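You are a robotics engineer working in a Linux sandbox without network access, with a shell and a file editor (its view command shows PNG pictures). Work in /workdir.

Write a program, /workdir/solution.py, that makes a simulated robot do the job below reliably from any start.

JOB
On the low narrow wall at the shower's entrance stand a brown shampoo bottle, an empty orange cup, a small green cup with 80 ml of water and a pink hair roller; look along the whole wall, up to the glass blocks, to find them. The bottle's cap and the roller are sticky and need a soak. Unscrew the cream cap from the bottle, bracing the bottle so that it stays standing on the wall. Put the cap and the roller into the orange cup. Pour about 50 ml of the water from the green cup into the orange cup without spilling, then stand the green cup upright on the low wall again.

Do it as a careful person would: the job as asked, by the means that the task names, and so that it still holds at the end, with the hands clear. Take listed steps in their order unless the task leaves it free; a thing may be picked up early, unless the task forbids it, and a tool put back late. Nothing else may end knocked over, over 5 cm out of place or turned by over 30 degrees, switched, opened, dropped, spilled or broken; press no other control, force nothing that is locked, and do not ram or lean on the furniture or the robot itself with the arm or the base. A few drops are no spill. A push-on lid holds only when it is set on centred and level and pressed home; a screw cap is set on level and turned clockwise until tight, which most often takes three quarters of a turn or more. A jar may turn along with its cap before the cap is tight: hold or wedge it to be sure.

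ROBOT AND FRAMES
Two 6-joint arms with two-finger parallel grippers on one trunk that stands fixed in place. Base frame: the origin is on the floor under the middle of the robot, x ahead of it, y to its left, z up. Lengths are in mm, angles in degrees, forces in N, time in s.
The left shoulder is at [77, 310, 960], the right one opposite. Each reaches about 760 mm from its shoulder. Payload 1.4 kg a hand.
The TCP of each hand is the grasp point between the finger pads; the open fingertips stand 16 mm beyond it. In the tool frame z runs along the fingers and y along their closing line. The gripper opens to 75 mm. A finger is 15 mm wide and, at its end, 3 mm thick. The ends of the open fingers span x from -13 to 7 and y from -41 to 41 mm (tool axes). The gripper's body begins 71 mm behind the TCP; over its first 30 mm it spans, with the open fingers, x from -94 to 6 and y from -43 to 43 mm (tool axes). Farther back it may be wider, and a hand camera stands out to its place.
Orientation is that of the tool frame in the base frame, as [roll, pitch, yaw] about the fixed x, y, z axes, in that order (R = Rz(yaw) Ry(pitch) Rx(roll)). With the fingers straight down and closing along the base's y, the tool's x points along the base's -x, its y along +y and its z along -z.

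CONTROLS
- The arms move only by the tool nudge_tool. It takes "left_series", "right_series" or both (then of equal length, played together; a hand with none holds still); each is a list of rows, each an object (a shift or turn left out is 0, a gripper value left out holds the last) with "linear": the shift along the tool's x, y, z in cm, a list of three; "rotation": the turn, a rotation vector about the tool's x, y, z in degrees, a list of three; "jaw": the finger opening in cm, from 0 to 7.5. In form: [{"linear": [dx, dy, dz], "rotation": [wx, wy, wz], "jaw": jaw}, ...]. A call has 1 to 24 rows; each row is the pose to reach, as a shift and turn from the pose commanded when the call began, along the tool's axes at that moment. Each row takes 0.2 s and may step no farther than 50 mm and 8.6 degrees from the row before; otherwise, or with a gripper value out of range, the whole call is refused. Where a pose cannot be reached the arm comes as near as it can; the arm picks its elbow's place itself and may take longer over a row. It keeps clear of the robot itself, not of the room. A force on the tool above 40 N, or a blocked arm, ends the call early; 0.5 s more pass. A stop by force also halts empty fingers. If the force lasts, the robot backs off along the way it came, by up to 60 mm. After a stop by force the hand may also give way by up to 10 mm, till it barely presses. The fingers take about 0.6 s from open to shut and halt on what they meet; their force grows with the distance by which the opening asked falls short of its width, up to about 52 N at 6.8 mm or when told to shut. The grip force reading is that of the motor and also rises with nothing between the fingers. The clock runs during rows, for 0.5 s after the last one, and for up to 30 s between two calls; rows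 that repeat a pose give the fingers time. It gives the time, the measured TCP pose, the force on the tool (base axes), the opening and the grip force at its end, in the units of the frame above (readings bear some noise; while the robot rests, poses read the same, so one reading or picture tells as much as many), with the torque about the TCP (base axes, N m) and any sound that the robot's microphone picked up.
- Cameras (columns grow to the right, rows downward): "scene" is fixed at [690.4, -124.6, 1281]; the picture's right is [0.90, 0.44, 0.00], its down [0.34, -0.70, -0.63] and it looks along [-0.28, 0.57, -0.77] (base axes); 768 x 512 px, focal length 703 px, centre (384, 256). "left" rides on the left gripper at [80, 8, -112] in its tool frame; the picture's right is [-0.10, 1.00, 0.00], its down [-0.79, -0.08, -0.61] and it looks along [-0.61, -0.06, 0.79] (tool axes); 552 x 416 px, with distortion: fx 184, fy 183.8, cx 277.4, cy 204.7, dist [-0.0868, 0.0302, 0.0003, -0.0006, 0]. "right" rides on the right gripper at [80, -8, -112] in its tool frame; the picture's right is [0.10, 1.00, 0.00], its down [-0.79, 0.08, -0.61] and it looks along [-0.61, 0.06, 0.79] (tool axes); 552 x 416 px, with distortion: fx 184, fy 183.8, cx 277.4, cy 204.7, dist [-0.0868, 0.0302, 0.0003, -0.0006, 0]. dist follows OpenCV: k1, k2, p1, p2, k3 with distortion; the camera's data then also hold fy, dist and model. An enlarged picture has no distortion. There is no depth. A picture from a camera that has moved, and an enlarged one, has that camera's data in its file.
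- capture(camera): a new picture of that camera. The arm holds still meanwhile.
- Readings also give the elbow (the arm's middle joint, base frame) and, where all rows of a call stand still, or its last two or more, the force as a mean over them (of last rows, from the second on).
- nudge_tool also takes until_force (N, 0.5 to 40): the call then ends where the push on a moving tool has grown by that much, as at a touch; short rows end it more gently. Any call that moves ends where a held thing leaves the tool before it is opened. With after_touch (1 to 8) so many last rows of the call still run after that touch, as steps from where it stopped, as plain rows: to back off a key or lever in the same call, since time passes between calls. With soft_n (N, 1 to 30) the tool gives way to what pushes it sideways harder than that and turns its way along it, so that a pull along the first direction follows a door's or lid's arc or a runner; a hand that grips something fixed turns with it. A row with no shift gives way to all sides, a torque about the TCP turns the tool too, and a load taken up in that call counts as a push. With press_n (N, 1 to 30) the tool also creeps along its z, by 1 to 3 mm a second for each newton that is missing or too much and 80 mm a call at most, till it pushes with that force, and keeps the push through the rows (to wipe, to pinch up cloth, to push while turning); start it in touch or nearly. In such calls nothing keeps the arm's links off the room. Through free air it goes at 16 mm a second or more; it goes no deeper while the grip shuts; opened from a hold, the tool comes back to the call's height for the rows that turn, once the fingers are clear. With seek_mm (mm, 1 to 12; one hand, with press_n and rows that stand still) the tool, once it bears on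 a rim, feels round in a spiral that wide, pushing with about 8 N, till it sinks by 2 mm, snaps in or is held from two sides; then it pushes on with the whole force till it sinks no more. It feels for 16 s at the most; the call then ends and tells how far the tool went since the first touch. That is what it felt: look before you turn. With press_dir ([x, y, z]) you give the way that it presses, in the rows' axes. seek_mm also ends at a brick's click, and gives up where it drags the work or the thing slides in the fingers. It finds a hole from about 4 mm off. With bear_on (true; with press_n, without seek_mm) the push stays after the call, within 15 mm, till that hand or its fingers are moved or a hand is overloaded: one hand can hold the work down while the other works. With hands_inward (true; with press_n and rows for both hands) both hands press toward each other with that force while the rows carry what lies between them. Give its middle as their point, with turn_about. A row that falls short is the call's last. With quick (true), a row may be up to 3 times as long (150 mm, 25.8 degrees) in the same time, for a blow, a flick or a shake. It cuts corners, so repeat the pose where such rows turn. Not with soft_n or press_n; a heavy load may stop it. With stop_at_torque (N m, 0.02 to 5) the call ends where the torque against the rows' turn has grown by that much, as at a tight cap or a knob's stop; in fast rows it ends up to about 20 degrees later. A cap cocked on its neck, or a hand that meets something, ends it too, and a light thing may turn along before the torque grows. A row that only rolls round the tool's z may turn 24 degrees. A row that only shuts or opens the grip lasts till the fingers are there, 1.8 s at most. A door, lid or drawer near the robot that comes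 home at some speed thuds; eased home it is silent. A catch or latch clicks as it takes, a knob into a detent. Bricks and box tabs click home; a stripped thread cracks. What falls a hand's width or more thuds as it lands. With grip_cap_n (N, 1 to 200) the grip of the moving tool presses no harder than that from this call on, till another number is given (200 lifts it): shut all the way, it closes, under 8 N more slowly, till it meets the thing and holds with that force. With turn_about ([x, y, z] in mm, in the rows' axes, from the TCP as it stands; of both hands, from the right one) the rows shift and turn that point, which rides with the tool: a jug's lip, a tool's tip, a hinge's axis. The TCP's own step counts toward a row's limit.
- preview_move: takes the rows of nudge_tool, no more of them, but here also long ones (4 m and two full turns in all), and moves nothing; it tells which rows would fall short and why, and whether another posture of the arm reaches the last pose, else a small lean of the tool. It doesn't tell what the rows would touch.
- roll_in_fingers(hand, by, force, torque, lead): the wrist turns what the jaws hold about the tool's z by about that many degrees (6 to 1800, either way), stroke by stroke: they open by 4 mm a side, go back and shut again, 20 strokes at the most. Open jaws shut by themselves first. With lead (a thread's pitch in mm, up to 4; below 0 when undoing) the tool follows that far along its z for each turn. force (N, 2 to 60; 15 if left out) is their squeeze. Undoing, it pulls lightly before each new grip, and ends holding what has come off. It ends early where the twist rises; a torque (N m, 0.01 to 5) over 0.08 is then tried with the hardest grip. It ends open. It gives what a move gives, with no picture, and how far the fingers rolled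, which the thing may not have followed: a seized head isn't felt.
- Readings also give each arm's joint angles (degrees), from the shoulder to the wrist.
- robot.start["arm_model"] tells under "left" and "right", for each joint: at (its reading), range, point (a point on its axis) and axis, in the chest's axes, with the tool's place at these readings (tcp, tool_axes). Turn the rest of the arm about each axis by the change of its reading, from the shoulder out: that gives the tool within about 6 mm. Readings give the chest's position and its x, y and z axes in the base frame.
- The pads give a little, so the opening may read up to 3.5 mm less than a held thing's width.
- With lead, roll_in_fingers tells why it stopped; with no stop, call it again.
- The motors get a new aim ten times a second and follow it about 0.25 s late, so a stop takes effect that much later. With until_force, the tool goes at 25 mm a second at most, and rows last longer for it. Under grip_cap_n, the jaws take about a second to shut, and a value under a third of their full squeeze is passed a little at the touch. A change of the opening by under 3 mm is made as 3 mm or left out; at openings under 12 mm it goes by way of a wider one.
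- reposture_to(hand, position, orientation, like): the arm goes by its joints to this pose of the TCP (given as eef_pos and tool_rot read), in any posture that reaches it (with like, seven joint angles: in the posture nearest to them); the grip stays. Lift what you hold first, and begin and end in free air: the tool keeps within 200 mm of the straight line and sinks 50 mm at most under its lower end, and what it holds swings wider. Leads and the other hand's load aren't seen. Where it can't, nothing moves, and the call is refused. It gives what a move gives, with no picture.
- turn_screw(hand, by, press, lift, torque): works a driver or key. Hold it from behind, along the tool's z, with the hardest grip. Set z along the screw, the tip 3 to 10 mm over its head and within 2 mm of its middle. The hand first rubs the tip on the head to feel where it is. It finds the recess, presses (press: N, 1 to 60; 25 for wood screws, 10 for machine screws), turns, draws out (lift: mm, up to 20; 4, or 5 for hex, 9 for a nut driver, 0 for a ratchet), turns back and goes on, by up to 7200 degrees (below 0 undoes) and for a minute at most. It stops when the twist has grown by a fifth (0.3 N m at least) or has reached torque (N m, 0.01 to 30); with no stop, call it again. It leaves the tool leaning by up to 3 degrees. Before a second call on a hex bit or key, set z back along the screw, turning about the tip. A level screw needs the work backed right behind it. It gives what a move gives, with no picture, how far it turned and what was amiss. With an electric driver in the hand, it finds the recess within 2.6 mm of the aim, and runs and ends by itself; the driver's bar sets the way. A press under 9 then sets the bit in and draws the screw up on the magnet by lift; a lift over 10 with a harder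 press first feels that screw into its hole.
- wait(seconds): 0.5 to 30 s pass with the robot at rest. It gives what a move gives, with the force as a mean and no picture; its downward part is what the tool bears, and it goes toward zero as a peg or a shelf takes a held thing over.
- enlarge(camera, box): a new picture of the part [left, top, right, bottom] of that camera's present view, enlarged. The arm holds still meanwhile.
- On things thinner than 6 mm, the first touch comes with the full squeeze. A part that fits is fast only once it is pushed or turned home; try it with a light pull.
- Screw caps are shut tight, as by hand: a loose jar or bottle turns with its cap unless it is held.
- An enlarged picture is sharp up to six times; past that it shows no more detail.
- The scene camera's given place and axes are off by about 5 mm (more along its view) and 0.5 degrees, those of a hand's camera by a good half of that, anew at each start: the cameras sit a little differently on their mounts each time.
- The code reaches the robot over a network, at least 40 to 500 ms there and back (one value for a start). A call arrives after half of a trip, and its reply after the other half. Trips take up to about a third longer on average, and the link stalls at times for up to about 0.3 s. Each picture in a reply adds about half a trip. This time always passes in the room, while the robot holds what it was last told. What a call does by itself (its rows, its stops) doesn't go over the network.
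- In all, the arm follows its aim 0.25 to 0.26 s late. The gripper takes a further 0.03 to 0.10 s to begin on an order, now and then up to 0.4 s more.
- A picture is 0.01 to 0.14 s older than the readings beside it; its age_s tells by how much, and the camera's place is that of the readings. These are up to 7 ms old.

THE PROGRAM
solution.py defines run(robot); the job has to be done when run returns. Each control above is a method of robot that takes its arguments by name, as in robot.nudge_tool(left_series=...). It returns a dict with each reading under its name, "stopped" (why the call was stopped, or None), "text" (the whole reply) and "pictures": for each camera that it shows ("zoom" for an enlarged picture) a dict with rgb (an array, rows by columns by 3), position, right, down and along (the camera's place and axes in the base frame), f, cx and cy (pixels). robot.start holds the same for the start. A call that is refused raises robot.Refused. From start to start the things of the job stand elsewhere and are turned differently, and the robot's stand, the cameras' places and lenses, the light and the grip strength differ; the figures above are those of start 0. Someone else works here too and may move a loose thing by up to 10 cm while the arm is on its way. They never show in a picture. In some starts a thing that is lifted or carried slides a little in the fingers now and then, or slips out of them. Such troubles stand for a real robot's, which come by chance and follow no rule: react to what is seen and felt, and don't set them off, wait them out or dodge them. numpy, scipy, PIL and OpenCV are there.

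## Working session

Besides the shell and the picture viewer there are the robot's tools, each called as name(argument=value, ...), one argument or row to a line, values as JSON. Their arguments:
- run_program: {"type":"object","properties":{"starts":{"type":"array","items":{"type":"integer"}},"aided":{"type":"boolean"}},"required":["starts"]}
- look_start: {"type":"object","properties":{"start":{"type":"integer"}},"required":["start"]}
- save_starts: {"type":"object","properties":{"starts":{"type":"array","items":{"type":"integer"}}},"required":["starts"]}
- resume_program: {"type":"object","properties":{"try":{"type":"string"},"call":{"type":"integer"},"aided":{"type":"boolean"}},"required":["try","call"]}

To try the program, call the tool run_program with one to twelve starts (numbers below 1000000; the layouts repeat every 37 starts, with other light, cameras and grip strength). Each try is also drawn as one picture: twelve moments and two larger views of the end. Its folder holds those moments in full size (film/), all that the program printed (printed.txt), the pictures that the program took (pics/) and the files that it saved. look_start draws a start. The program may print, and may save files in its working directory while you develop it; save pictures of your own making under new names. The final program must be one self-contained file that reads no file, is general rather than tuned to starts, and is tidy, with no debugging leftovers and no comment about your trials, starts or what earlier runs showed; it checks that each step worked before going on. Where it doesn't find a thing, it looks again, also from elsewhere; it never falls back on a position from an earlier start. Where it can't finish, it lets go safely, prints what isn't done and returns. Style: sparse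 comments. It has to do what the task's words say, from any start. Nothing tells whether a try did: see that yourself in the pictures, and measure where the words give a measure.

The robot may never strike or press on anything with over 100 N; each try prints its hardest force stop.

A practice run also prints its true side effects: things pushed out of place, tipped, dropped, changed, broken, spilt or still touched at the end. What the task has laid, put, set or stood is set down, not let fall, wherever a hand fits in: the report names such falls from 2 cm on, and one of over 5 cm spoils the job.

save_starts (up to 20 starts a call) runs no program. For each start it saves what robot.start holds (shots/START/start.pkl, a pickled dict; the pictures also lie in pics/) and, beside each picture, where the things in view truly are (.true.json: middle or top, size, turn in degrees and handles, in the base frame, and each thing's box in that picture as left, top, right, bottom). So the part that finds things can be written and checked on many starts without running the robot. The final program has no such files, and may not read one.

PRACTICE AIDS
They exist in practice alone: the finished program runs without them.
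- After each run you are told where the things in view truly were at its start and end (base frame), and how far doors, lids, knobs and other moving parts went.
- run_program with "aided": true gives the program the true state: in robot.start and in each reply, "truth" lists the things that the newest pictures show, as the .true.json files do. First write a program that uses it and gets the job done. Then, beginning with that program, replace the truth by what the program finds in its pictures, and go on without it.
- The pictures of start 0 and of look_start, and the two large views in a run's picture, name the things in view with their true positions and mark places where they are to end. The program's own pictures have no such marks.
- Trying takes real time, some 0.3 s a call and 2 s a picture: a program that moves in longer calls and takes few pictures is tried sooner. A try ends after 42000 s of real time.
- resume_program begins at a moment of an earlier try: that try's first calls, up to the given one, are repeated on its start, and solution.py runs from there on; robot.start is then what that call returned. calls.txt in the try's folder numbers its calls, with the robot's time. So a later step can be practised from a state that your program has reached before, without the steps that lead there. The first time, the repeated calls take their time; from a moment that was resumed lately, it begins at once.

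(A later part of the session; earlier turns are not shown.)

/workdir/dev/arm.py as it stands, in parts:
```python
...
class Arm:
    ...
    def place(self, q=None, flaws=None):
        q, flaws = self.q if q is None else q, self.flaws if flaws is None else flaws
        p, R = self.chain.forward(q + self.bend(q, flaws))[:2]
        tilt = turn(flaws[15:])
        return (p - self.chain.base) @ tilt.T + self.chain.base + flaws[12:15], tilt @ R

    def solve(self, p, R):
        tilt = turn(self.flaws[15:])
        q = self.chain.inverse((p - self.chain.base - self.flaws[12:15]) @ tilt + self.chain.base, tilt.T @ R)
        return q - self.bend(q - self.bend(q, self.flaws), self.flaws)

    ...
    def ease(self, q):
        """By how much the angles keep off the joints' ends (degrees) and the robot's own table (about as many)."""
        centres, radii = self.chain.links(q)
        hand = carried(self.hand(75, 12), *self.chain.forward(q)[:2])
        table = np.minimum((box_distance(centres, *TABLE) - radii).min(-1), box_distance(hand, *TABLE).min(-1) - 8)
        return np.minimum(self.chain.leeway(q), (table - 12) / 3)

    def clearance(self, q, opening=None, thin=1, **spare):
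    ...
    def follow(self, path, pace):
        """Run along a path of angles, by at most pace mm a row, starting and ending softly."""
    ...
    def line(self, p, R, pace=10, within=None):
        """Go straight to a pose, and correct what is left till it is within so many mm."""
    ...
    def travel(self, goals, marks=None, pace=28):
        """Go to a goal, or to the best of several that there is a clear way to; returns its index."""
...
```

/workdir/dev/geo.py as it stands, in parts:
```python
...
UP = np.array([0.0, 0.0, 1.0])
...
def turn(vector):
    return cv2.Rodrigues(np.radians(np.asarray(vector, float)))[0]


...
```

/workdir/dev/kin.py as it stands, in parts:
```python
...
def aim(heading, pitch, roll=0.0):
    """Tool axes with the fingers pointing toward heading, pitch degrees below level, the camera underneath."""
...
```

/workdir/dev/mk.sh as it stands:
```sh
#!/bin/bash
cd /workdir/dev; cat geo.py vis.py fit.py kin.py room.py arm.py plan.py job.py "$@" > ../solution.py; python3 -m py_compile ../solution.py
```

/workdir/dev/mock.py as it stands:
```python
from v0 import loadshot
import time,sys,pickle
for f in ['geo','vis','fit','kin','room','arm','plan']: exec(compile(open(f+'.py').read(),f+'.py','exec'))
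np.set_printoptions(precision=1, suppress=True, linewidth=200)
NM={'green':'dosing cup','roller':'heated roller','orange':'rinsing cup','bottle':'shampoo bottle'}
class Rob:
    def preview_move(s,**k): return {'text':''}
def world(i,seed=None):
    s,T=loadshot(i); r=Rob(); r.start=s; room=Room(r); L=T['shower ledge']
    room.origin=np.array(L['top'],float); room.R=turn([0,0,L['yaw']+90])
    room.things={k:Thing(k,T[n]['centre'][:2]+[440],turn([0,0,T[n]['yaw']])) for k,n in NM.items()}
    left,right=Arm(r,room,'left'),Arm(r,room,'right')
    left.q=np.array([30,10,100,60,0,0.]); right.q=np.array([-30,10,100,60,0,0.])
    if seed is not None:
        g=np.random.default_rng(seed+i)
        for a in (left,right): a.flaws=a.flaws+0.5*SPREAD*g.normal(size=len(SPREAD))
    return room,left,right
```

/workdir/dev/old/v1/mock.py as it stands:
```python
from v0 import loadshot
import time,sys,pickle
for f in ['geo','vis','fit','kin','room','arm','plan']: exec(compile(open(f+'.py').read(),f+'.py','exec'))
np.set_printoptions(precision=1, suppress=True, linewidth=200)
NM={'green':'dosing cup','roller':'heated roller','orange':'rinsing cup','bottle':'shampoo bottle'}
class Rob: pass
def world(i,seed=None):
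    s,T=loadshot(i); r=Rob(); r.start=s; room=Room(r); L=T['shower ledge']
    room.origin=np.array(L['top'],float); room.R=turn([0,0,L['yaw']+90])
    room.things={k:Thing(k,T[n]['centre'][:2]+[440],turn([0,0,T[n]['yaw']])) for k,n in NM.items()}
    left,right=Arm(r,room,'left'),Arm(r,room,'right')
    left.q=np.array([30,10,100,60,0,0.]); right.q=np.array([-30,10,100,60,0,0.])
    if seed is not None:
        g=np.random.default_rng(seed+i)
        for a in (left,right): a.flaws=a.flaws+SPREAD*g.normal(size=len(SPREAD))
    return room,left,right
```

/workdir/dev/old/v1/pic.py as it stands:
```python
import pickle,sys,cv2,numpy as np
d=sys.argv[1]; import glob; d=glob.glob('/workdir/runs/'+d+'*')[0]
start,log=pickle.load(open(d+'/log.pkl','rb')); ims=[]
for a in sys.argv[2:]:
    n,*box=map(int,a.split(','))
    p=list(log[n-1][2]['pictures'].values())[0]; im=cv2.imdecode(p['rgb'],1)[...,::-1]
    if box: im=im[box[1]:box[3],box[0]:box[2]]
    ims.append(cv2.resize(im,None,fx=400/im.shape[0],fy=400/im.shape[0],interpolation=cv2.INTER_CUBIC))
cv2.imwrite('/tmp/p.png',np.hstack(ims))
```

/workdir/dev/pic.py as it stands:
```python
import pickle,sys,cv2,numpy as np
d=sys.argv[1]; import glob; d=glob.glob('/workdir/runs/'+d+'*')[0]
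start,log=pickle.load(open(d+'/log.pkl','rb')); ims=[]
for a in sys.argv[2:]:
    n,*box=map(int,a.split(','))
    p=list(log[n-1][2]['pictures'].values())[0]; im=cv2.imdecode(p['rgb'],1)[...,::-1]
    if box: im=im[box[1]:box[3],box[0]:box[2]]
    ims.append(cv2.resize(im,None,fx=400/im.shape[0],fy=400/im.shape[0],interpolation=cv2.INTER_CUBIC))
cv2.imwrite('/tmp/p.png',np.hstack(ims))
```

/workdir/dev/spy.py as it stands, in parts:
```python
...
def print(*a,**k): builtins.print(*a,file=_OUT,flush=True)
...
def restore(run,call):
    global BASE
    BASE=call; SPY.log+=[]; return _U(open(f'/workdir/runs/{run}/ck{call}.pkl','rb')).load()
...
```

```bash
cd /workdir/runs/031_start18; grep -E "pick|set_down|brace|!!|comes|in_cup|Trouble|CK|recover|measure" trace.txt | cut -c1-330 | head -70
```

```text
Trouble: the wall is not in sight
[4 8s cpu0.0]  recover 
Trouble: the wall is not in sight
[8 15s cpu0.0]  recover 
  !! 25 preview_move None ["right hand would fall short: row 10, 11, 12, 13, 23, 24 (row 10: the arm would meet the robot's body; short by 1.0 mm and 7.0 degrees; another posture of the arm reaches the last pose)"]
  !! 26 preview_move None ['right hand would fall short: row 22, 23, 24 (row 22: joint 6 at its end (1 is at the shoulder); short by 6.0 mm and 152.0 degrees; another posture of the arm reaches the last pose)']
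  !! 27 preview_move None ['right hand would fall short: row 22, 23, 24 (row 22: joint 6 at its end (1 is at the shoulder); short by 7.0 mm and 145.0 degrees; another posture of the arm reaches the last pose)']
  !! 28 preview_move None ['right hand would fall short: row 21, 22, 23, 24 (row 21: joint 6 at its end (1 is at the shoulder); short by 7.0 mm and 145.0 degrees; another posture of the arm reaches the last pose)']
  !! 29 preview_move None ["right hand would fall short: row 6, 7, 8, 9, 10, 11, 12, 13, 14, 15, 16, 17, 18, 19, 20, 21, 22, 23, 24 (row 6: the arm would meet the robot's body; short by 1.0 mm and 5.0 degrees; another posture of the arm reaches the last pose)"]
  !! 30 preview_move None ['right hand would fall short: row 22, 23, 24 (row 22: joint 6 at its end (1 is at the shoulder); short by 7.0 mm and 156.0 degrees; another posture of the arm reaches the last pose)']
  !! 31 preview_move None ['right hand would fall short: row 22, 23, 24 (row 22: joint 6 at its end (1 is at the shoulder); short by 7.0 mm and 150.0 degrees; another posture of the arm reaches the last pose)']
  !! 32 preview_move None ['right hand would fall short: row 21, 22, 23, 24 (row 21: joint 6 at its end (1 is at the shoulder); short by 7.0 mm and 150.0 degrees; another posture of the arm reaches the last pose)']
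  !! 33 preview_move None ['right hand would fall short: row 24 (row 24: joint 6 at its end (1 is at the shoulder); short by 7.0 mm and 146.0 degrees; another posture of the arm reaches the last pose)']
  !! 34 preview_move None ["right hand would fall short: row 10, 11, 12, 13, 23, 24 (row 10: the arm would meet the robot's body; short by 1.0 mm and 7.0 degrees; another posture of the arm reaches the last pose)"]
  !! 35 preview_move None ['right hand would fall short: row 22, 23, 24 (row 22: joint 6 at its end (1 is at the shoulder); short by 6.0 mm and 152.0 degrees; another posture of the arm reaches the last pose)']
  !! 36 preview_move None ['right hand would fall short: row 22, 23, 24 (row 22: joint 6 at its end (1 is at the shoulder); short by 7.0 mm and 145.0 degrees; another posture of the arm reaches the last pose)']
  !! 37 preview_move None ['right hand would fall short: row 21, 22, 23, 24 (row 21: joint 6 at its end (1 is at the shoulder); short by 7.0 mm and 145.0 degrees; another posture of the arm reaches the last pose)']
  !! 38 preview_move None ["right hand would fall short: row 6, 7, 8, 9, 10, 11, 12, 13, 14, 15, 16, 17, 18, 19, 20, 21, 22, 23, 24 (row 6: the arm would meet the robot's body; short by 1.0 mm and 5.0 degrees; another posture of the arm reaches the last pose)"]
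  !! 39 preview_move None ['right hand would fall short: row 22, 23, 24 (row 22: joint 6 at its end (1 is at the shoulder); short by 7.0 mm and 156.0 degrees; another posture of the arm reaches the last pose)']
  !! 40 preview_move None ['right hand would fall short: row 22, 23, 24 (row 22: joint 6 at its end (1 is at the shoulder); short by 7.0 mm and 150.0 degrees; another posture of the arm reaches the last pose)']
  !! 41 preview_move None ['right hand would fall short: row 21, 22, 23, 24 (row 21: joint 6 at its end (1 is at the shoulder); short by 7.0 mm and 150.0 degrees; another posture of the arm reaches the last pose)']
  !! 42 preview_move None ['right hand would fall short: row 24 (row 24: joint 6 at its end (1 is at the shoulder); short by 7.0 mm and 146.0 degrees; another posture of the arm reaches the last pose)']
CK 57 after start
CK 84 after pick
[84 105s cpu1.4]  pick bottle r31/40/60 bottle[478, -1, 527] y-126 t1
CK 107 after set_down
[107 139s cpu0.8]  set_down orange[321, -165, 488] y-126 t0 green[412, -98, 470] y137 t0 roller[252, -221, 470] y129 t0 bottle[463, -14, 521] y168 t0
CK 132 after brace
[132 178s cpu1.4]  brace [-12.  20.  80.  20.] bottle[463, -15, 521] y168 t0
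[166 230s cpu0.0]  comes_away False 29.9 bottle[459, -22, 522] y166 t2 cap[459, -25, 617] y-72 t2
  !! 168 nudge_tool stopped in row 6 (right hand): the arm was blocked; the commanded pose is now the measured one []
Trouble: the right arm was stopped: stopped in row 6 (right hand): the arm was blocked; the commanded pose is now the measured one
[184 264s cpu1.4]  recover orange[321, -165, 488] y-126 t0 green[412, -98, 470] y137 t0 roller[252, -221, 470] y129 t0 bottle[471, -33, 521] y167 t0
CK 217 after brace
[217 306s cpu1.5]  brace [-12.  20.  80.  20.] bottle[470, -37, 521] y167 t0
Trouble: moved: bottle
[235 344s cpu1.7]  recover orange[321, -165, 488] y-126 t0 green[412, -98, 470] y137 t0 roller[252, -221, 470] y129 t0 bottle[470, -36, 521] y167 t0
CK 266 after brace
[266 382s cpu1.7]  brace [-14.  20.  80.  20.] bottle[470, -36, 521] y167 t0
[300 433s cpu0.0]  comes_away False 29.6 bottle[470, -36, 521] y167 t0 cap[470, -36, 617] y49 t0
[311 465s cpu0.0]  comes_away True 29.9 bottle[470, -37, 521] y167 t0 cap[476, -32, 634] y169 t1
  !! 313 nudge_tool stopped in row 10 (right hand): the arm was blocked; the commanded pose is now the measured one []
Trouble: the right arm was stopped: stopped in row 10 (right hand): the arm was blocked; the commanded pose is now the measured one
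  !! 318 preview_move None ['left hand would fall short: row 1 (row 1: joint 4 at its end (1 is at the shoulder); short by 6.0 mm and 1.0 degrees; another posture of the arm reaches the last pose)']
  !! 322 nudge_tool None ['heard: thud, thud']
[322 485s cpu0.5]  recover orange[321, -165, 488] y-126 t0 green[412, -98, 470] y137 t0 roller[252, -221, 470] y129 t0 bottle[535, -175, 50] y-127 t90
Trouble: row 1 steps farther than a row can; nothing moved
[326 491s cpu0.3]  recover orange[321, -165, 488] y-126 t0 green[412, -98, 470] y137 t0 roller[252, -221, 470] y129 t0 bottle[535, -175, 50] y-127 t90
CK 349 after put_in
[352 525s cpu0.3]  in_cup cap True cap[315, -168, 456] y159 t0
CK 382 after pick
[382 560s cpu1.6]  pick roller r37/30/82 roller[251, -220, 476] y129 t0
CK 399 after put_in
[402 585s cpu0.2]  in_cup roller True roller[317, -167, 497] y129 t0
[406 591s cpu0.4]  measure 63.6
CK 437 after pick
[437 631s cpu1.6]  pick green r58/300/110 green[415, -98, 478] y137 t0
CK 473 after set_down
[473 693s cpu0.7]  set_down orange[321, -164, 488] y-125 t0 bottle[535, -175, 50] y-127 t90 green[403, -91, 470] y138 t0
[478 702s cpu0.4]  measure 25.6
CK 508 after pick
[508 740s cpu1.7]  pick green r58/300/110 green[404, -90, 475] y138 t0
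CK 542 after set_down
[542 805s cpu0.8]  set_down orange[321, -164, 488] y-125 t0 bottle[535, -175, 50] y-127 t90 green[404, -92, 470] y137 t0
[547 815s cpu1.1]  measure 25.6
CK 575 after pick
[575 852s cpu2.7]  pick green r58/300/110 green[404, -91, 476] y137 t0
CK 610 after set_down
[610 917s cpu0.8]  set_down orange[321, -164, 488] y-125 t0 bottle[535, -175, 50] y-127 t90 green[404, -90, 470] y137 t0
Trouble: too little water has gone into the orange cup
```

```bash
cd /workdir/runs/031_start18; ls; ls film; grep -c . calls.txt
```

```text
calls.txt
ck107.pkl
ck132.pkl
ck217.pkl
ck266.pkl
ck349.pkl
ck382.pkl
ck399.pkl
ck437.pkl
ck473.pkl
ck508.pkl
ck542.pkl
ck57.pkl
ck575.pkl
ck610.pkl
ck84.pkl
film
film.png
log.pkl
pics
printed.txt
solution.py
trace.txt
views.pkl
00_0s.png
01_34s.png
02_65s.png
03_119s.png
04_165s.png
05_264s.png
06_371s.png
07_539s.png
08_636s.png
09_789s.png
10_925s.png
11_1136s.png
1175
```

```bash
cd /workdir/runs/031_start18; awk '/^\[(16[0-9]|17[0-9]|18[0-4]|30[0-9]|31[0-9]|32[0-9]) /||/!! (168|313|318|322)/' trace.txt | cut -c1-260; cd /workdir/dev; python3 - <<'E'
import pickle,numpy as np
start,log=pickle.load(open('/workdir/runs/031_start18/log.pkl','rb'))
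for i in list(range(165,169))+list(range(310,325)):
    n,kw,o=log[i]
    print(i+1,n,[k for k in kw],o.get('left_eef_pos'),o.get('left_opening'),o.get('right_eef_pos'),o.get('right_opening'),o.get('stopped'), o.get('right_joint angles'), o.get('left_joint angles'))
E
```

```text
[160 210s cpu0.0] r line [464.2 -21.  622. ] miss [ 1.4  0.8  0.8  0.3  0.2 -0.2] F [-5.3 -3.2  2.7]
[161 212s cpu0.0] r jaw (0, 40) 29.9
[166 230s cpu0.0]  comes_away False 29.9 bottle[459, -22, 522] y166 t2 cap[459, -25, 617] y-72 t2
[167 232s cpu0.0] r jaw (42,) 41.8
  !! 168 nudge_tool stopped in row 6 (right hand): the arm was blocked; the commanded pose is now the measured one []
[170 235s cpu0.2]  survey unseen {'green', 'orange'} moved {'bottle'}
[171 237s cpu0.0] r jaw (44,) 44.9
[175 244s cpu0.0] l jaw (62,) 62.1
[180 255s cpu0.0] r travel q [ 34. -16. 111.  56.   2.   2.] err [-0.18, -0.93, -0.2, 0.33, -0.23, 0.09]
[183 264s cpu0.7] l travel q [-50.   7. 103.  67.  -1.  -2.] err [0.07, -7.06, 3.41, 1.76, -0.12, 0.01]
[184 264s cpu0.4]  survey unseen  moved {'bottle'}
[184 264s cpu1.4]  recover orange[321, -165, 488] y-126 t0 green[412, -98, 470] y137 t0 roller[252, -221, 470] y129 t0 bottle[471, -33, 521] y167 t0
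[300 433s cpu0.0]  comes_away False 29.6 bottle[470, -36, 521] y167 t0 cap[470, -36, 617] y49 t0
[301 434s cpu0.0] r jaw (42,) 41.8
[304 444s] r look o1.00/5 g0.00/0 r0.00/0 b0.41/29 vague 1.4 jump [-0.1 -0.6 -1.1 -0.1 -0.  -0. ] things 0.0 0.0 0.0 0.0
[305 446s cpu0.0] r line [472.7 -44.9 623. ] miss [ 0.2  0.8 -0.3  0.  -0.2  0.1] F [ 3.9  3.6 -2.8]
[306 447s cpu0.0] r jaw (0, 40) 29.9
[311 465s cpu0.0]  comes_away True 29.9 bottle[470, -37, 521] y167 t0 cap[476, -32, 634] y169 t1
  !! 313 nudge_tool stopped in row 10 (right hand): the arm was blocked; the commanded pose is now the measured one []
[315 469s cpu0.3]  survey unseen {'green', 'bottle', 'orange'} moved 
[317 473s cpu0.0] l jaw (62,) 62.3
  !! 318 preview_move None ['left hand would fall short: row 1 (row 1: joint 4 at its end (1 is at the shoulder); short by 6.0 mm and 1.0 degrees; another posture of the arm reaches the last pose)']
[321 481s cpu0.0] r travel q [ 34. -16. 111.  56.   2.   2.] err [0.1, -1.34, 1.16, -0.05, -0.14, 0.06]
  !! 322 nudge_tool None ['heard: thud, thud']
[322 485s cpu0.5]  recover orange[321, -165, 488] y-126 t0 green[412, -98, 470] y137 t0 roller[252, -221, 470] y129 t0 bottle[535, -175, 50] y-127 t90
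[326 491s cpu0.3]  survey unseen {'bottle'} moved 
[326 491s cpu0.3]  recover orange[321, -165, 488] y-126 t0 green[412, -98, 470] y137 t0 roller[252, -221, 470] y129 t0 bottle[535, -175, 50] y-127 t90
[328 494s cpu0.0] l travel q [-50. -21. 131.  37.  -1.  -2.] err [-1.65, -12.56, 1.5, 9.39, 1.46, -1.3]
[329 494s cpu0.3]  survey unseen {'bottle'} moved 
166 nudge_tool ['right_series'] [432.8, -26.5, 529.9] 39.1 [456.7, -22.4, 622.9] 29.9 None [34.3, 83.3, 0.0, 50.0, 40.7, 84.7, -11.9] [50.8, 102.5, 0.0, 85.7, -76.1, 123.6, 15.4]
167 nudge_tool ['right_series', 'grip_cap_n'] [432.7, -25.9, 529.8] 39.1 [456.8, -23.3, 622.8] 41.8 None [34.1, 83.4, 0.0, 49.9, 40.9, 84.5, -11.8] [50.7, 102.5, 0.0, 85.8, -76.1, 123.8, 16.3]
168 nudge_tool ['right_series'] [433.3, -26.1, 532.1] 39.1 [456.6, -24.5, 619.9] 41.8 stopped in row 6 (right hand): the arm was blocked; the commanded pose is now the measured one [34.6, 83.3, 0.0, 50.7, 39.7, 87.8, -6.5] [50.8, 102.4, 0.0, 86.0, -76.6, 124.0, 16.2]
169 wait ['seconds'] [433.4, -26.1, 532.1] 39.1 [457.0, -24.9, 620.0] 41.8 None [34.5, 83.3, 0.0, 50.7, 39.7, 87.8, -6.5] [50.8, 102.4, 0.0, 86.0, -76.6, 124.0, 16.2]
311 nudge_tool ['right_series'] [448.9, -43.8, 529.8] 39.4 [476.1, -28.5, 640.3] 29.9 None [32.3, 79.9, 0.0, 52.7, 38.1, 86.1, -5.5] [50.6, 103.7, 0.0, 79.1, -71.1, 124.0, 16.9]
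312 preview_move ['right_series'] None None None None None None None
313 nudge_tool ['right_series'] [449.9, -43.8, 532.2] 39.4 [462.1, -39.7, 689.9] 29.9 stopped in row 10 (right hand): the arm was blocked; the commanded pose is now the measured one [32.0, 74.6, 0.0, 51.9, 49.8, 86.0, -5.9] [50.6, 103.5, 0.0, 79.3, -71.6, 124.3, 16.7]
314 wait ['seconds'] [449.9, -43.9, 532.2] 39.4 [462.3, -39.7, 689.9] 29.9 None [32.0, 74.6, 0.0, 51.9, 49.7, 86.0, -5.9] [50.6, 103.5, 0.0, 79.3, -71.6, 124.3, 16.7]
315 enlarge ['camera', 'box'] None None None None None None None
316 nudge_tool ['left_series'] [460.0, -53.5, 555.8] 39.4 [462.4, -39.6, 689.9] 29.9 None [32.0, 74.6, 0.0, 51.9, 49.7, 86.0, -5.9] [50.6, 101.4, 0.0, 80.2, -74.1, 124.9, 17.0]
317 nudge_tool ['left_series', 'grip_cap_n'] [465.9, -59.9, 569.4] 62.3 [462.5, -39.6, 690.0] 29.9 None [32.0, 74.6, 0.0, 51.9, 49.7, 86.0, -5.9] [50.5, 100.6, 0.0, 80.2, -76.1, 124.8, 17.0]
318 preview_move ['left_series'] None None None None None None None
319 preview_move ['right_series'] None None None None None None None
320 nudge_tool ['right_series'] [466.1, -60.4, 569.8] 62.3 [424.6, -55.3, 894.8] 29.9 None [33.0, 34.1, 0.0, 78.9, 51.4, 87.0, -2.3] [50.5, 100.6, 0.0, 80.2, -76.1, 124.8, 17.0]
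321 nudge_tool ['right_series'] [467.0, -61.2, 571.8] 62.3 [278.9, -142.8, 1019.8] 29.9 None [34.4, -16.8, 0.0, 111.7, 56.4, 88.3, 1.8] [50.5, 100.6, 0.0, 80.1, -76.6, 124.8, 17.0]
322 nudge_tool ['left_series'] [416.3, -41.7, 614.7] 62.3 [278.7, -142.8, 1019.6] 29.9 None [34.4, -16.8, 0.0, 111.8, 56.4, 88.3, 1.8] [50.3, 74.6, 0.0, 107.4, -55.8, 116.7, 29.5]
323 preview_move ['left_series'] None None None None None None None
324 nudge_tool ['left_series'] [313.6, 24.2, 821.4] 62.3 [278.5, -142.8, 1019.5] 29.9 None [34.4, -16.8, 0.0, 111.8, 56.5, 88.3, 1.8] [50.1, 20.1, 0.0, 120.5, 14.7, 99.7, 14.4]
325 wait ['seconds'] [313.6, 23.8, 821.8] 62.3 [278.5, -142.8, 1019.4] 29.9 None [34.4, -16.8, 0.0, 111.8, 56.5, 88.3, 1.8] [50.1, 20.0, 0.0, 120.5, 14.7, 99.7, 14.3]
```

View /workdir/runs/031_start18/film.png

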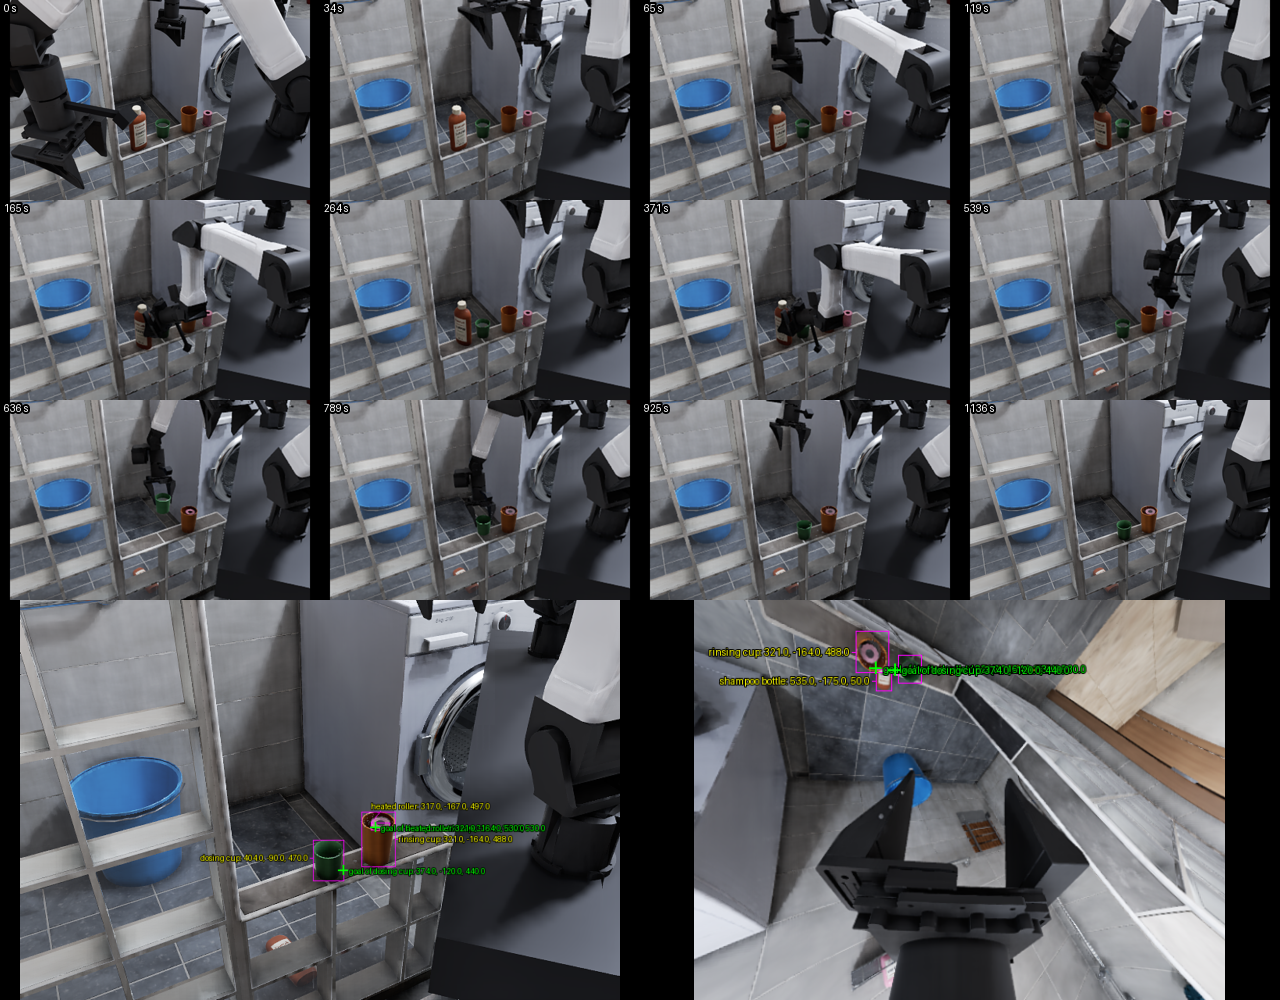

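```bash
cd /workdir; cat dev/exp.txt; cat dev/e10.py; grep -il "spil" -r runs/*/printed.txt runs/*/calls.txt | head; for d in runs/02[5-9]* runs/030*; do echo $d; tail -4 $d/printed.txt | cut -c1-200; done
```

```text
heading,way,inset=90,180,(17,24,28)
first=27
calls=[[33,40,47,54,61,66],[72,76,77,71,64,57,50,43,36,29,27]]
@spied
def run(robot):
    job=restore('015_start16',335); arm=job.right; room=job.room; cup=room.things['orange']
    flow=33; place=arm.held.out_of(*arm.place()).p; place[2]=440; R0=arm.place()[1]
    exec(open('/workdir/dev/exp.txt').read(),P:={})
    heading,way,inset,shift=P['heading'],P['way'],P['inset'],np.array(P.get('shift',[0,0,0]))
    def poses(tilts):
        R = arm.upright_at(place, aim(heading, 90))[1]; held=arm.held; toward=aim(heading + way, 0)[:, 2]; tilts=np.array(tilts,float)
        lip = held.p + 60 * held.R[:, 2] + 29.9 * toward @ R
        ins = np.interp(tilts, (0, flow - 6,45,70), (-8, *inset))
        slope = np.radians(tilts + 5)
        rise = np.maximum((ins * np.cos(slope) + P.get('gap',5)) / np.sin(slope), np.interp(tilts, (0, 60), (20, 4)))
        turns = Rotation.from_rotvec(tilts[:, None] * np.cross(UP, toward), degrees=True).as_matrix() @ R
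        return shift+cup.p + (95 + np.minimum(rise, 68))[:, None] * UP + (ins - 34)[:, None] * toward - turns @ lip, turns
    tilt=lambda:np.degrees(np.arccos(arm.held.out_of(*arm.place()).R[2,2]))
    arm.travel(arm.solve(*poses([0]))[0], pace=12)
    arm.look()
    arm.sweep(*poses(np.linspace(0,P['first'],12)),pace=10)
    arm.look(); arm.line(*[x[0] for x in poses([P['first']])],within=1)
    for T in P['calls']:
        arm.send(arm.solve(*poses(T)))
        builtins.print(T[-1],round(tilt(),1),difference(arm.place(),[x[0] for x in poses(T[-1:])]),robot.t,robot.T('green'))
    arm.sweep(*poses(np.linspace(T[-1],0,12)),pace=10)
    room.scene(room.frame(cup.p+grid((-80,80),(-80,80),(0,100))))
    arm.travel(arm.solve(*arm.upright_at(place + 20 * UP, aim(130,90))), pace=12); robot.wait(seconds=2)
    g=arm.held.out_of(*arm.place())
    with supposing(room,arms=[]): view=room.scene(room.frame(g.p+grid((-36,36),(-36,36),(0,62))))
    m,_=fit(view,[g],[[10,10,0,1,1,0]],reaches=(8,5,3,2,1,1)); l=waterline(view,g); builtins.print('level',l,'left',l and 1.71*(l-3.3),m)
    tilts=np.linspace(0,88,20); R=Rotation.from_rotvec(tilts[:, None] * np.cross(UP, aim(310+180,0)[:,2]), degrees=True).as_matrix()@aim(310,90); Q=arm.solve(np.tile([520,-250,720],(20,1)),R)
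    arm.travel(Q[0],pace=12); arm.follow(Q,40); robot.wait(seconds=6)
runs/025_start16
[ 0.028 -0.281  0.048 -0.074  0.065 -0.108 -0.117  0.042 -0.825 -0.024 -0.006  0.007] [0.01  0.206 0.525 0.301 0.031 0.052 0.688 0.165 0.356 0.011 0.013 0.008] [ 0.     4.788  2.201 -0.272 -0.332  0.0
runs/026_start16
[ 0.002 -0.188 -0.053  0.06   0.065 -0.099  0.114  0.002 -0.644  0.004 -0.005 -0.005] [0.016 0.073 0.114 0.092 0.037 0.039 0.617 0.031 0.209 0.004 0.009 0.009] [ 0.     4.392  1.823 -0.282 -0.323  0.0
runs/027_start16
[-0.008 -0.165 -0.03   0.15   0.058  0.036  0.209 -0.032 -0.663 -0.003  0.002  0.006] [0.012 0.022 0.034 0.043 0.019 0.026 0.215 0.023 0.081 0.004 0.005 0.004] [ 0.     3.893  1.386 -0.289 -0.317  0.0
runs/028_start16
23.656493351583045
runs/029_start16
Refused: row 1 steps farther than a row can; nothing moved

runs/030_start16
66 65.7 [ 2.7 -0.1  0.8 -0.3 -0.4 -0.3] 558.6 green[363, -87, 566] y-21 t62
27 28.1 [-0.5  0.1 -0.4  1.1  0.4  0. ] 561.4 green[360, -75, 558] y-37 t24
level 13.852457354530443 left 18.044702076247056 [Match(share=0.6, hits=66, total=110)]
```

```bash
cd /workdir/runs; for r in 031_start16 031_start3 031_start18; do echo $r; awk '/pick green/{f=1} f' $r/trace.txt | grep -E "look|line|measure|pick|set_down" | sed -e 's/ o[01]\.[0-9]*\/.*vague/ vague/' -e 's/things.*//' | cut -c1-170 | head -${N:-13}; done;  awk '/^\[508/{f=1} f' 031_start18/trace.txt | grep -E "look|line|measure|pick|set_down" | sed -e 's/ o[01]\.[0-9]*\/.*vague/ vague/' -e 's/things.*//' | cut -c1-170 | head -12
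```

```text
031_start16
[63 93s cpu1.7]  pick green l58/350/40 green[482, -29, 477] y40 t0
[67 109s] l look held 0.53/36 [36.5 -0.3 30.1] [-43.6  -0.8 -37.2] vague 1.5 jump [ 1.  -0.  -0.9 -0.1 -0.2 -0.1] 
[69 112s cpu0.0] l line [422.5 -78.7 493.2] miss [ 0.1  0.1  0.1 -0.   0.4  0. ] F [ 2.7 -1.9 -5.6]
[70 112s] l look held 0.61/41 [36.2 -0.4 29.9] [-43.5  -0.8 -37.3] vague 1.5 jump [-0.3 -0.  -0.3 -0.1  0.1 -0.1] 
[71 113s cpu0.0] l line [422.6 -78.7 493. ] miss [-0.3  0.3  0.  -0.2  0.3 -0. ] F [ 1.4 -0.2 -4.3]
[73 116s cpu0.0] l line [422.6 -78.7 489. ] miss [ 0.8  0.7  0.1 -0.1 -0.1  0.2] F [-3.3  3.3  3.5]
[74 117s cpu0.0] l line [422.6 -78.7 485. ] miss [-0.6  1.1 -1.1  0.   0.   0.1] F [-6.6  5.2  7.4]
[78 122s] l look vague 1.3 jump [-0.1  0.7  1.  -0.   0.  -0. ] 
CK 79 after set_down
[79 122s cpu0.7]  set_down orange[361, -131, 488] y38 t0 roller[318, -198, 470] y-44 t0 bottle[544, 48, 521] y-102 t0 green[431, -81, 470] y-40 t0
[88 139s] r look vague 2.2 jump [-1.6  0.2 -3.3 -0.   0.5  0.2] 
[92 142s cpu0.0] r line [507.   24.5 655.4] miss [ 0.7  0.7  0.4  0.2 -0.3 -0.1] F [-1.1 -0.7  2.9]
[93 142s] r look vague 1.8 jump [-0.1  0.1 -0.   0.   0.1  0.1] 
031_start3
[59 80s cpu1.4]  pick green l58/80/90 green[331, 242, 476] y86 t0
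[61 83s] l look held 0.73/37 [-0.3  0.2 45.7] [ -1.7  -0.9 -57.3] vague 1.6 jump [ 0.2 -0.6 -1.8 -0.1 -0.   0. ] 
[63 86s cpu0.0] l line [352.5 177.5 491.7] miss [-0.6 -0.   0.3  0.2  0.  -0.1] F [ 0.1  0.1 -3.6]
[64 86s] l look held 0.60/30 [ 0.5  0.9 45.7] [ -3.8  -1.5 -57.2] vague 1.5 jump [-0.1 -0.4 -0.3  0.   0.  -0. ] 
[65 88s cpu0.0] l line [352.7 176.7 491.7] miss [-0.  -0.4  0.2  0.  -0.2 -0.1] F [ 0.2  0.4 -4.2]
[69 92s cpu0.0] l line [352.7 176.7 487.7] miss [ 0.2 -0.1 -0.1 -0.2 -0.1  0.1] F [-0.7 -0.5  0.4]
[70 93s cpu0.0] l line [352.7 176.7 483.7] miss [ 0.8  0.1  1.7  0.2  0.3 -0.1] F [-1.2 -0.1  4.6]
[74 98s] l look vague 1.2 jump [ 0.  -0.1 -0.2 -0.   0.   0. ] 
CK 75 after set_down
[75 98s cpu0.7]  set_down orange[346, 88, 488] y-92 t0 roller[350, 9, 470] y0 t0 bottle[345, 421, 521] y70 t0 green[359, 186, 470] y87 t0
[82 113s] l look vague 2.0 jump [ 2.   1.8 -0.6 -0.5 -0.8 -0.1] 
[86 116s cpu0.0] l line [337.9 380.7 662.1] miss [-1.1  0.7 -0.5  0.3  0.1 -0. ] F [ 0.9  1.1 -1.7]
[87 116s] l look vague 1.7 jump [ 0.1  0.1 -0.1 -0.1 -0.  -0. ] 
031_start18
[437 631s cpu1.6]  pick green r58/300/110 green[415, -98, 478] y137 t0
[443 644s] r look held 1.00/47 [-14.8  -0.1  44.9] [ 19.1  -0.3 -54. ] vague 1.6 jump [-0.2 -0.1  0.2  0.1  0.1  0. ] 
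[446 650s] r look held 0.87/41 [-15.8   0.5  44.2] [ 20.1  -0.7 -53.7] vague 1.5 jump [-0.5 -0.1  0.1 -0.1  0.1  0. ] 
[451 656s cpu0.0] r line [ 354.8 -210.8  573.7] miss [-1.2 -0.   0.   0.2 -0.   0.1] F [ 1.5  1.1 -3.6]
[455 666s] r look held 1.00/47 [-14.2   0.3  44.5] [ 18.5  -0.3 -54.2] vague 1.4 jump [ 0.1  0.1 -0.  -0.  -0.   0. ] 
[460 677s] r look held 1.00/47 [-14.2   0.2  44.7] [ 18.3  -0.2 -54.3] vague 1.6 jump [ 0.6  0.4  0.3  0.  -0.2  0. ] 
[464 684s cpu0.0] r line [404.5 -99.9 492.9] miss [ 1.4  0.1 -0.4  0.1 -0.2 -0.2] F [-1.2 -0.8  0. ]
[465 684s] r look held 0.98/46 [-14.2   0.1  44.7] [ 18.6  -0.3 -54.2] vague 1.4 jump [-0.2  0.  -0.4  0.   0.   0. ] 
[466 685s cpu0.0] r line [ 404.7 -100.   492.9] miss [-0.6 -0.5  1.   0.1  0.2  0.1] F [-4.4  0.   2.6]
[467 687s cpu0.0] r line [ 404.7 -100.   488.9] miss [ 0.3  1.1  0.4  0.   0.1 -0.1] F [-3.7 -1.   3.8]
[468 688s cpu0.0] r line [ 404.7 -100.   484.9] miss [ 0.3  0.7  1.3  0.  -0.1 -0.1] F [-6.  -1.3  7. ]
[472 693s] r look vague 1.2 jump [ 0.  -0.2 -0.3 -0.   0.1 -0. ] 
CK 473 after set_down
[508 740s] r look held 1.00/46 [-14.7  -0.4  45.1] [ 18.7   0.4 -54.2] vague 1.2 jump [-0.2 -0.   0.2  0.   0.1 -0.1] 
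CK 508 after pick
[508 740s cpu1.7]  pick green r58/300/110 green[404, -90, 475] y138 t0
[514 752s] r look held 1.00/47 [-15.2  -0.6  45.3] [ 19.1   0.3 -54. ] vague 1.6 jump [-0.3  0.2  0.2  0.1  0.1  0. ] 
[518 763s] r look held 0.54/25 [-15.2  -0.6  45.3] [ 19.1   0.3 -54. ] vague 1.5 jump [ 0.4 -0.8  0.2 -0.3 -0.1 -0. ] 
[519 765s cpu0.0] r line [ 346.9 -201.7  574.2] miss [-0.  -0.4 -0.5 -0.1  0.2 -0.3] F [ 1.4  0.2 -5.2]
[524 778s] r look held 1.00/47 [-15.1  -0.6  45.3] [ 18.8   0.2 -54.1] vague 1.4 jump [-0.1  0.3 -0.   0.1  0.   0. ] 
[529 789s] r look held 1.00/47 [-15.9   0.1  45.2] [ 19.5   0.4 -53.9] vague 1.6 jump [ 0.3  0.3  0.1  0.  -0.1 -0. ] 
[532 794s cpu0.0] r line [403.8 -99.7 493.9] miss [-0.2  0.3 -0.9 -0.1  0.  -0.1] F [ 2.   0.2 -3.8]
[533 794s] r look held 1.00/46 [-14.8  -0.4  44.9] [ 18.7   0.1 -54.2] vague 1.4 jump [-0.3  0.  -0.2  0.   0.   0. ] 
[535 797s cpu0.0] r line [404.6 -99.6 493.3] miss [ 1.  -0.3 -0.  -0.1 -0.2  0.1] F [-1.1 -0.5 -1. ]
[536 799s cpu0.0] r line [404.6 -99.6 489.3] miss [-0.7  0.5  0.3 -0.1  0.2 -0. ] F [-3.  -0.5  2.5]
```

```bash
cd /workdir/dev; grep -E "CK|pick" ../runs/031_start3/trace.txt | cut -c1-100 | head -5; cat > e15.py <<'E'
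@spied
def run(robot):
    job=restore('031_start3',59); arm=job.left; room=job.room
    p,R=arm.place()
    arm.line(p+[0,0,150],R)
    best=None
    for hd in range(0,360,30):
        tilts=np.linspace(0,100,20); RR=Rotation.from_rotvec(tilts[:, None] * np.cross(UP, aim(hd,0)[:,2]), degrees=True).as_matrix()@R
        Q=arm.solve(np.tile(p+[110,0,150],(20,1)),RR); m=min(arm.ease(Q).min(),arm.clearance(Q).min())
        if best is None or m>best[0]: best=m,Q
    Q=best[1]; builtins.print(best[0])
    arm.travel(Q[0],pace=12); arm.follow(Q,40); robot.wait(seconds=6)
E
./mk.sh spy.py e15.py
```

```text
CK 32 after start
CK 59 after pick
[59 80s cpu1.4]  pick green l58/80/90 green[331, 242, 476] y86 t0
CK 75 after set_down
CK 100 after pick
```

resume_program(
  try="031_start3",
  call=59,
  aided=true,
)

```text
start 3: the program ran to its end; ended at 94 s after 5 calls; force stops 0; side effects: dosing cup tipped; spilled 43 ml or g; dosing cup is still touched; something was spilt; picture: runs/033_start3/film.png
truly, at the start (base frame, mm): shampoo bottle middle [345.0, 421.0, 521.0], turned 70.0 degrees; shampoo bottle cap middle [345.0, 421.0, 615.0], turned 70.0 degrees; rinsing cup middle [346.0, 88.0, 488.0], turned -92.0 degrees; heated roller middle [350.0, 9.0, 470.0], turned 0.0 degrees; dosing cup middle [334.0, 241.0, 470.0], turned 86.0 degrees; shower ledge top [350.0, 230.0, 440.0], turned 0.0 degrees
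truly, at the end (base frame, mm): shampoo bottle middle [345.0, 421.0, 521.0], turned 70.0 degrees; shampoo bottle cap middle [345.0, 421.0, 615.0], turned 70.0 degrees; rinsing cup middle [346.0, 88.0, 488.0], turned -92.0 degrees; heated roller middle [350.0, 9.0, 470.0], turned 0.0 degrees; dosing cup middle [453.0, 234.0, 635.0], turned 71.0 degrees; shower ledge top [350.0, 230.0, 440.0], turned 0.0 degrees
-41.52254437482702
ne 1959, in run
    arm.travel(Q[0],pace=12); arm.follow(Q,40); robot.wait(seconds=6)
                              ~~~~~~~~~~^^^^^^
  File "solution.py", line 960, in follow
    self.send(np.column_stack([np.interp(at, run, angles) for angles in path.T]))
    ~~~~~~~~~^^^^^^^^^^^^^^^^^^^^^^^^^^^^^^^^^^^^^^^^^^^^^^^^^^^^^^^^^^^^^^^^^^^^
  File "solution.py", line 943, in send
    raise Trouble(f"the {self.side} arm fell short of its goal")
<run_path>.Trouble: the left arm fell short of its goal
```

```bash
cd /workdir/dev; cat > e15.py <<'E'
@spied
def run(robot):
    job=restore('031_start3',59); arm=job.left; room=job.room
    p,R=arm.place()
    arm.line(p+[0,0,150],R)
    best=None
    for hd,yaw,dx in itertools.product(range(0,360,30),range(-120,121,30),(110,160)):
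        tilts=np.linspace(0,95,20); RR=Rotation.from_rotvec(tilts[:, None] * np.cross(UP, aim(hd,0)[:,2]), degrees=True).as_matrix()@turn(yaw*UP)@R
        Q=arm.solve(np.tile(p+[dx,-40,150],(20,1)),RR); m=min(arm.ease(Q).min(),arm.clearance(Q,thin=4).min())
        if best is None or m>best[0]: best=m,Q
    Q=best[1]; builtins.print(best[0])
    arm.travel(Q[0],pace=12); arm.follow(Q,20); robot.wait(seconds=6)
E
./mk.sh spy.py e15.py
```

```text
(no output)
```

resume_program(
  try="031_start3",
  call=59,
  aided=true,
)

```text
start 3: the program ran to its end; ended at 103 s after 6 calls; force stops 0; side effects: dosing cup tipped; spilled 62 ml or g; dosing cup is still touched; something was spilt; picture: runs/034_start3/film.png
truly, at the start (base frame, mm): shampoo bottle middle [345.0, 421.0, 521.0], turned 70.0 degrees; shampoo bottle cap middle [345.0, 421.0, 615.0], turned 70.0 degrees; rinsing cup middle [346.0, 88.0, 488.0], turned -92.0 degrees; heated roller middle [350.0, 9.0, 470.0], turned 0.0 degrees; dosing cup middle [334.0, 241.0, 470.0], turned 86.0 degrees; shower ledge top [350.0, 230.0, 440.0], turned 0.0 degrees
truly, at the end (base frame, mm): shampoo bottle middle [345.0, 421.0, 521.0], turned 70.0 degrees; rinsing cup middle [346.0, 88.0, 488.0], turned -92.0 degrees; heated roller middle [350.0, 9.0, 470.0], turned 0.0 degrees; dosing cup middle [492.0, 188.0, 635.0], turned 29.0 degrees; shower ledge top [350.0, 230.0, 440.0], turned 0.0 degrees
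-14.758041180754333
ne 1959, in run
    arm.travel(Q[0],pace=12); arm.follow(Q,20); robot.wait(seconds=6)
                              ~~~~~~~~~~^^^^^^
  File "solution.py", line 960, in follow
    self.send(np.column_stack([np.interp(at, run, angles) for angles in path.T]))
    ~~~~~~~~~^^^^^^^^^^^^^^^^^^^^^^^^^^^^^^^^^^^^^^^^^^^^^^^^^^^^^^^^^^^^^^^^^^^^
  File "solution.py", line 943, in send
    raise Trouble(f"the {self.side} arm fell short of its goal")
<run_path>.Trouble: the left arm fell short of its goal
```

```bash
cd /workdir/dev; python3 - <<'E'
import pickle
start,log=pickle.load(open('/workdir/runs/034_start3/log.pkl','rb'))
for n,kw,o in log:
    print(n,o.get('left_tool_rot'),[t for t in o.get('truth',[]) or [] if 'dosing' in t['name']], [l for l in o['text'].split('\n') if 'short' in l or 'reach' in l])
E
cat t_water2.py
```

```text
nudge_tool [-179.7, -2.1, -101.7] [{'name': 'dosing cup', 'centre': [331.0, 242.0, 550.0], 'size': [60.0, 58.0, 60.0], 'yaw': 86.0, 'tilt': 0, 'foot_top_z': [520.0, 580.0]}] []
nudge_tool [-179.6, -1.8, -101.4] [{'name': 'dosing cup', 'centre': [332.0, 243.0, 625.0], 'size': [60.0, 58.0, 60.0], 'yaw': 86.0, 'tilt': 0, 'foot_top_z': [594.0, 655.0]}] []
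preview_move None [{'name': 'dosing cup', 'centre': [332.0, 243.0, 625.0], 'size': [60.0, 58.0, 60.0], 'yaw': 86.0, 'tilt': 0, 'foot_top_z': [594.0, 655.0]}] ['every row is in reach']
nudge_tool [-178.7, -1.5, -131.1] [{'name': 'dosing cup', 'centre': [493.0, 202.0, 620.0], 'size': [60.0, 58.0, 60.0], 'yaw': 57.0, 'tilt': 0, 'foot_top_z': [590.0, 651.0]}] []
nudge_tool [-134.3, -13.9, -138.4] [{'name': 'dosing cup', 'centre': [496.0, 192.0, 625.0], 'size': [60.0, 58.0, 60.0], 'yaw': 48.0, 'tilt': 45, 'foot_top_z': [576.0, 674.0]}] []
nudge_tool [-91.6, -18.2, -153.1] [{'name': 'dosing cup', 'centre': [492.0, 188.0, 635.0], 'size': [60.0, 58.0, 60.0], 'yaw': 29.0, 'tilt': 88, 'foot_top_z': [594.0, 675.0]}] ['left hand out of reach, approached as far as the arm can: row 17 (row 17: joint 4 at its end (1 is at the shoulder); short by 2.0 mm and 3.0 degrees)']
from mock import *
out=[]
for i in range(40):
    s,T=loadshot(i); v=View(s['pictures']['scene'])
    cup=Thing('green',T['dosing cup']['centre'][:2]+[440]); m,_=fit(v,[cup],[standing(cup,20)],reaches=(12,8,5,3,2,1,1))
    heights=np.arange(10,58,.25); away=aim(bearing(cup.p-v.p)+np.arange(-20,21,5),0)[...,2]
    X=cup.p+heights[:,None,None]*UP+(23.3+.09*heights)[:,None,None]*away
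    sat=np.median(sample(v.hsv[...,1],v.project(X)),1); rise=sat[24:]-sat[:-24]; k=rise.argmax()
    l=heights[k+12]
    if sound(m[0]) and rise[k]>.1: out.append(l); print(i,l,round(water(l)),round(rise[k],2),end=' | ')
print(np.mean(out),np.sort(out))
print(T['dosing cup'])
```

View /workdir/runs/034_start3/film.png

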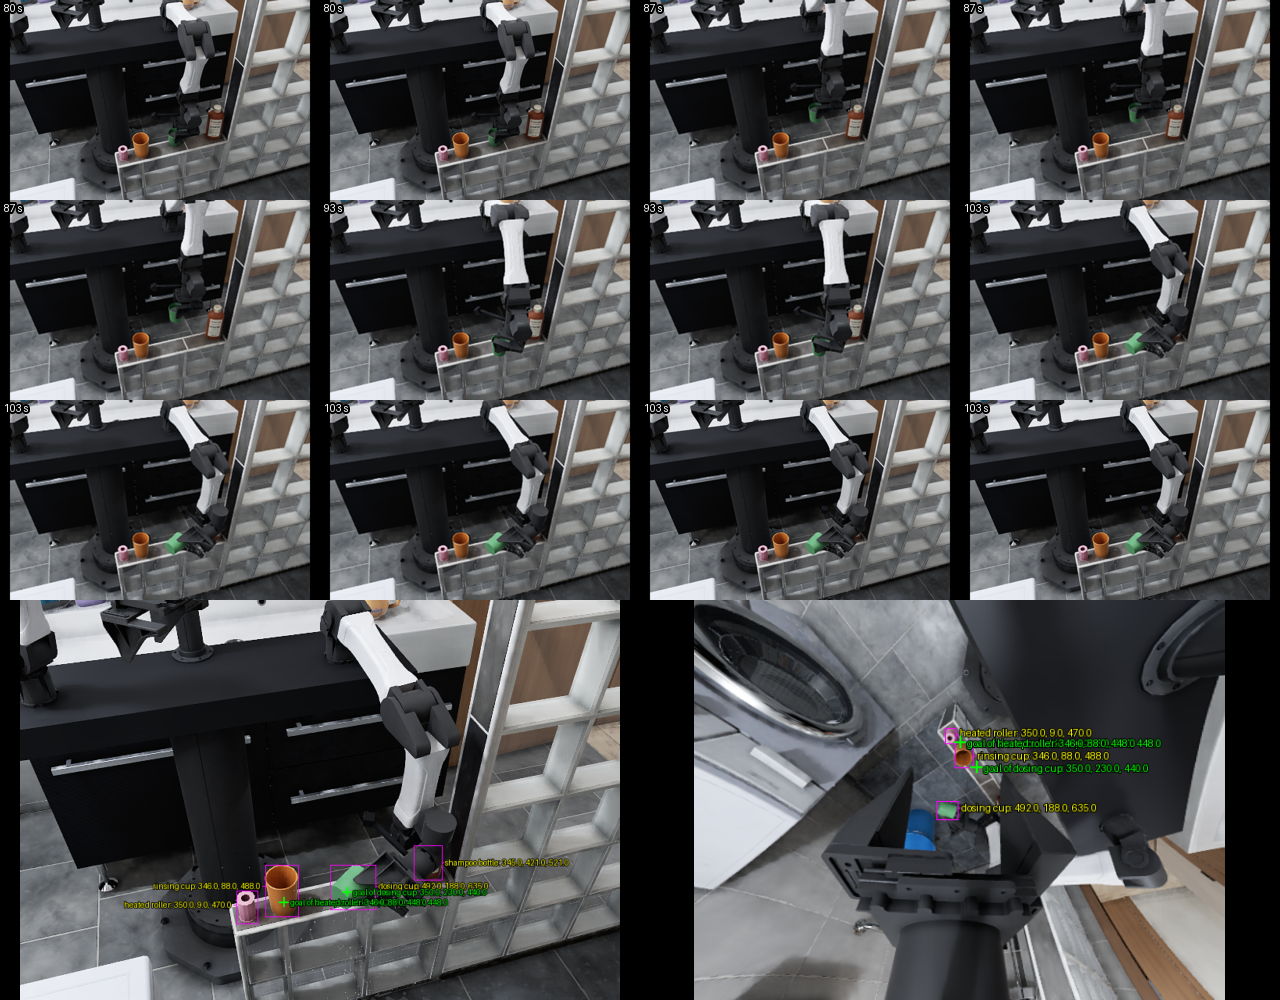

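```bash
cd /workdir/dev; grep -h measure ../runs/031_start3/trace.txt ../runs/031_start16/trace.txt; python3 pic.py 031_start18 406 478 547; cp /tmp/p.png /tmp/a.png; n=$(grep measure ../runs/031_start3/trace.txt | tail -1 | sed 's/^\[\([0-9]*\).*/\1/'); python3 pic.py 031_start3 $n; cp /tmp/p.png /tmp/b.png;  n=$(grep measure ../runs/031_start16/trace.txt | tail -1 | sed 's/^\[\([0-9]*\).*/\1/'); python3 pic.py 031_start16 $n; python3 -c "
import cv2,numpy as np
a,b,c=[cv2.imread(f'/tmp/{k}.png') for k in 'abp']
d=np.hstack([b,c]); d=np.pad(d,((0,0),(0,a.shape[1]-d.shape[1]),(0,0)))
cv2.imwrite('/tmp/p.png',cv2.resize(np.vstack([a,d]),None,fx=.7,fy=.7))"
```

```text
[391 543s cpu1.3]  measure 62.6
[454 636s cpu0.4]  measure 20.6
[353 514s cpu1.7]  measure 62.1
[420 612s cpu0.5]  measure 13.6
```

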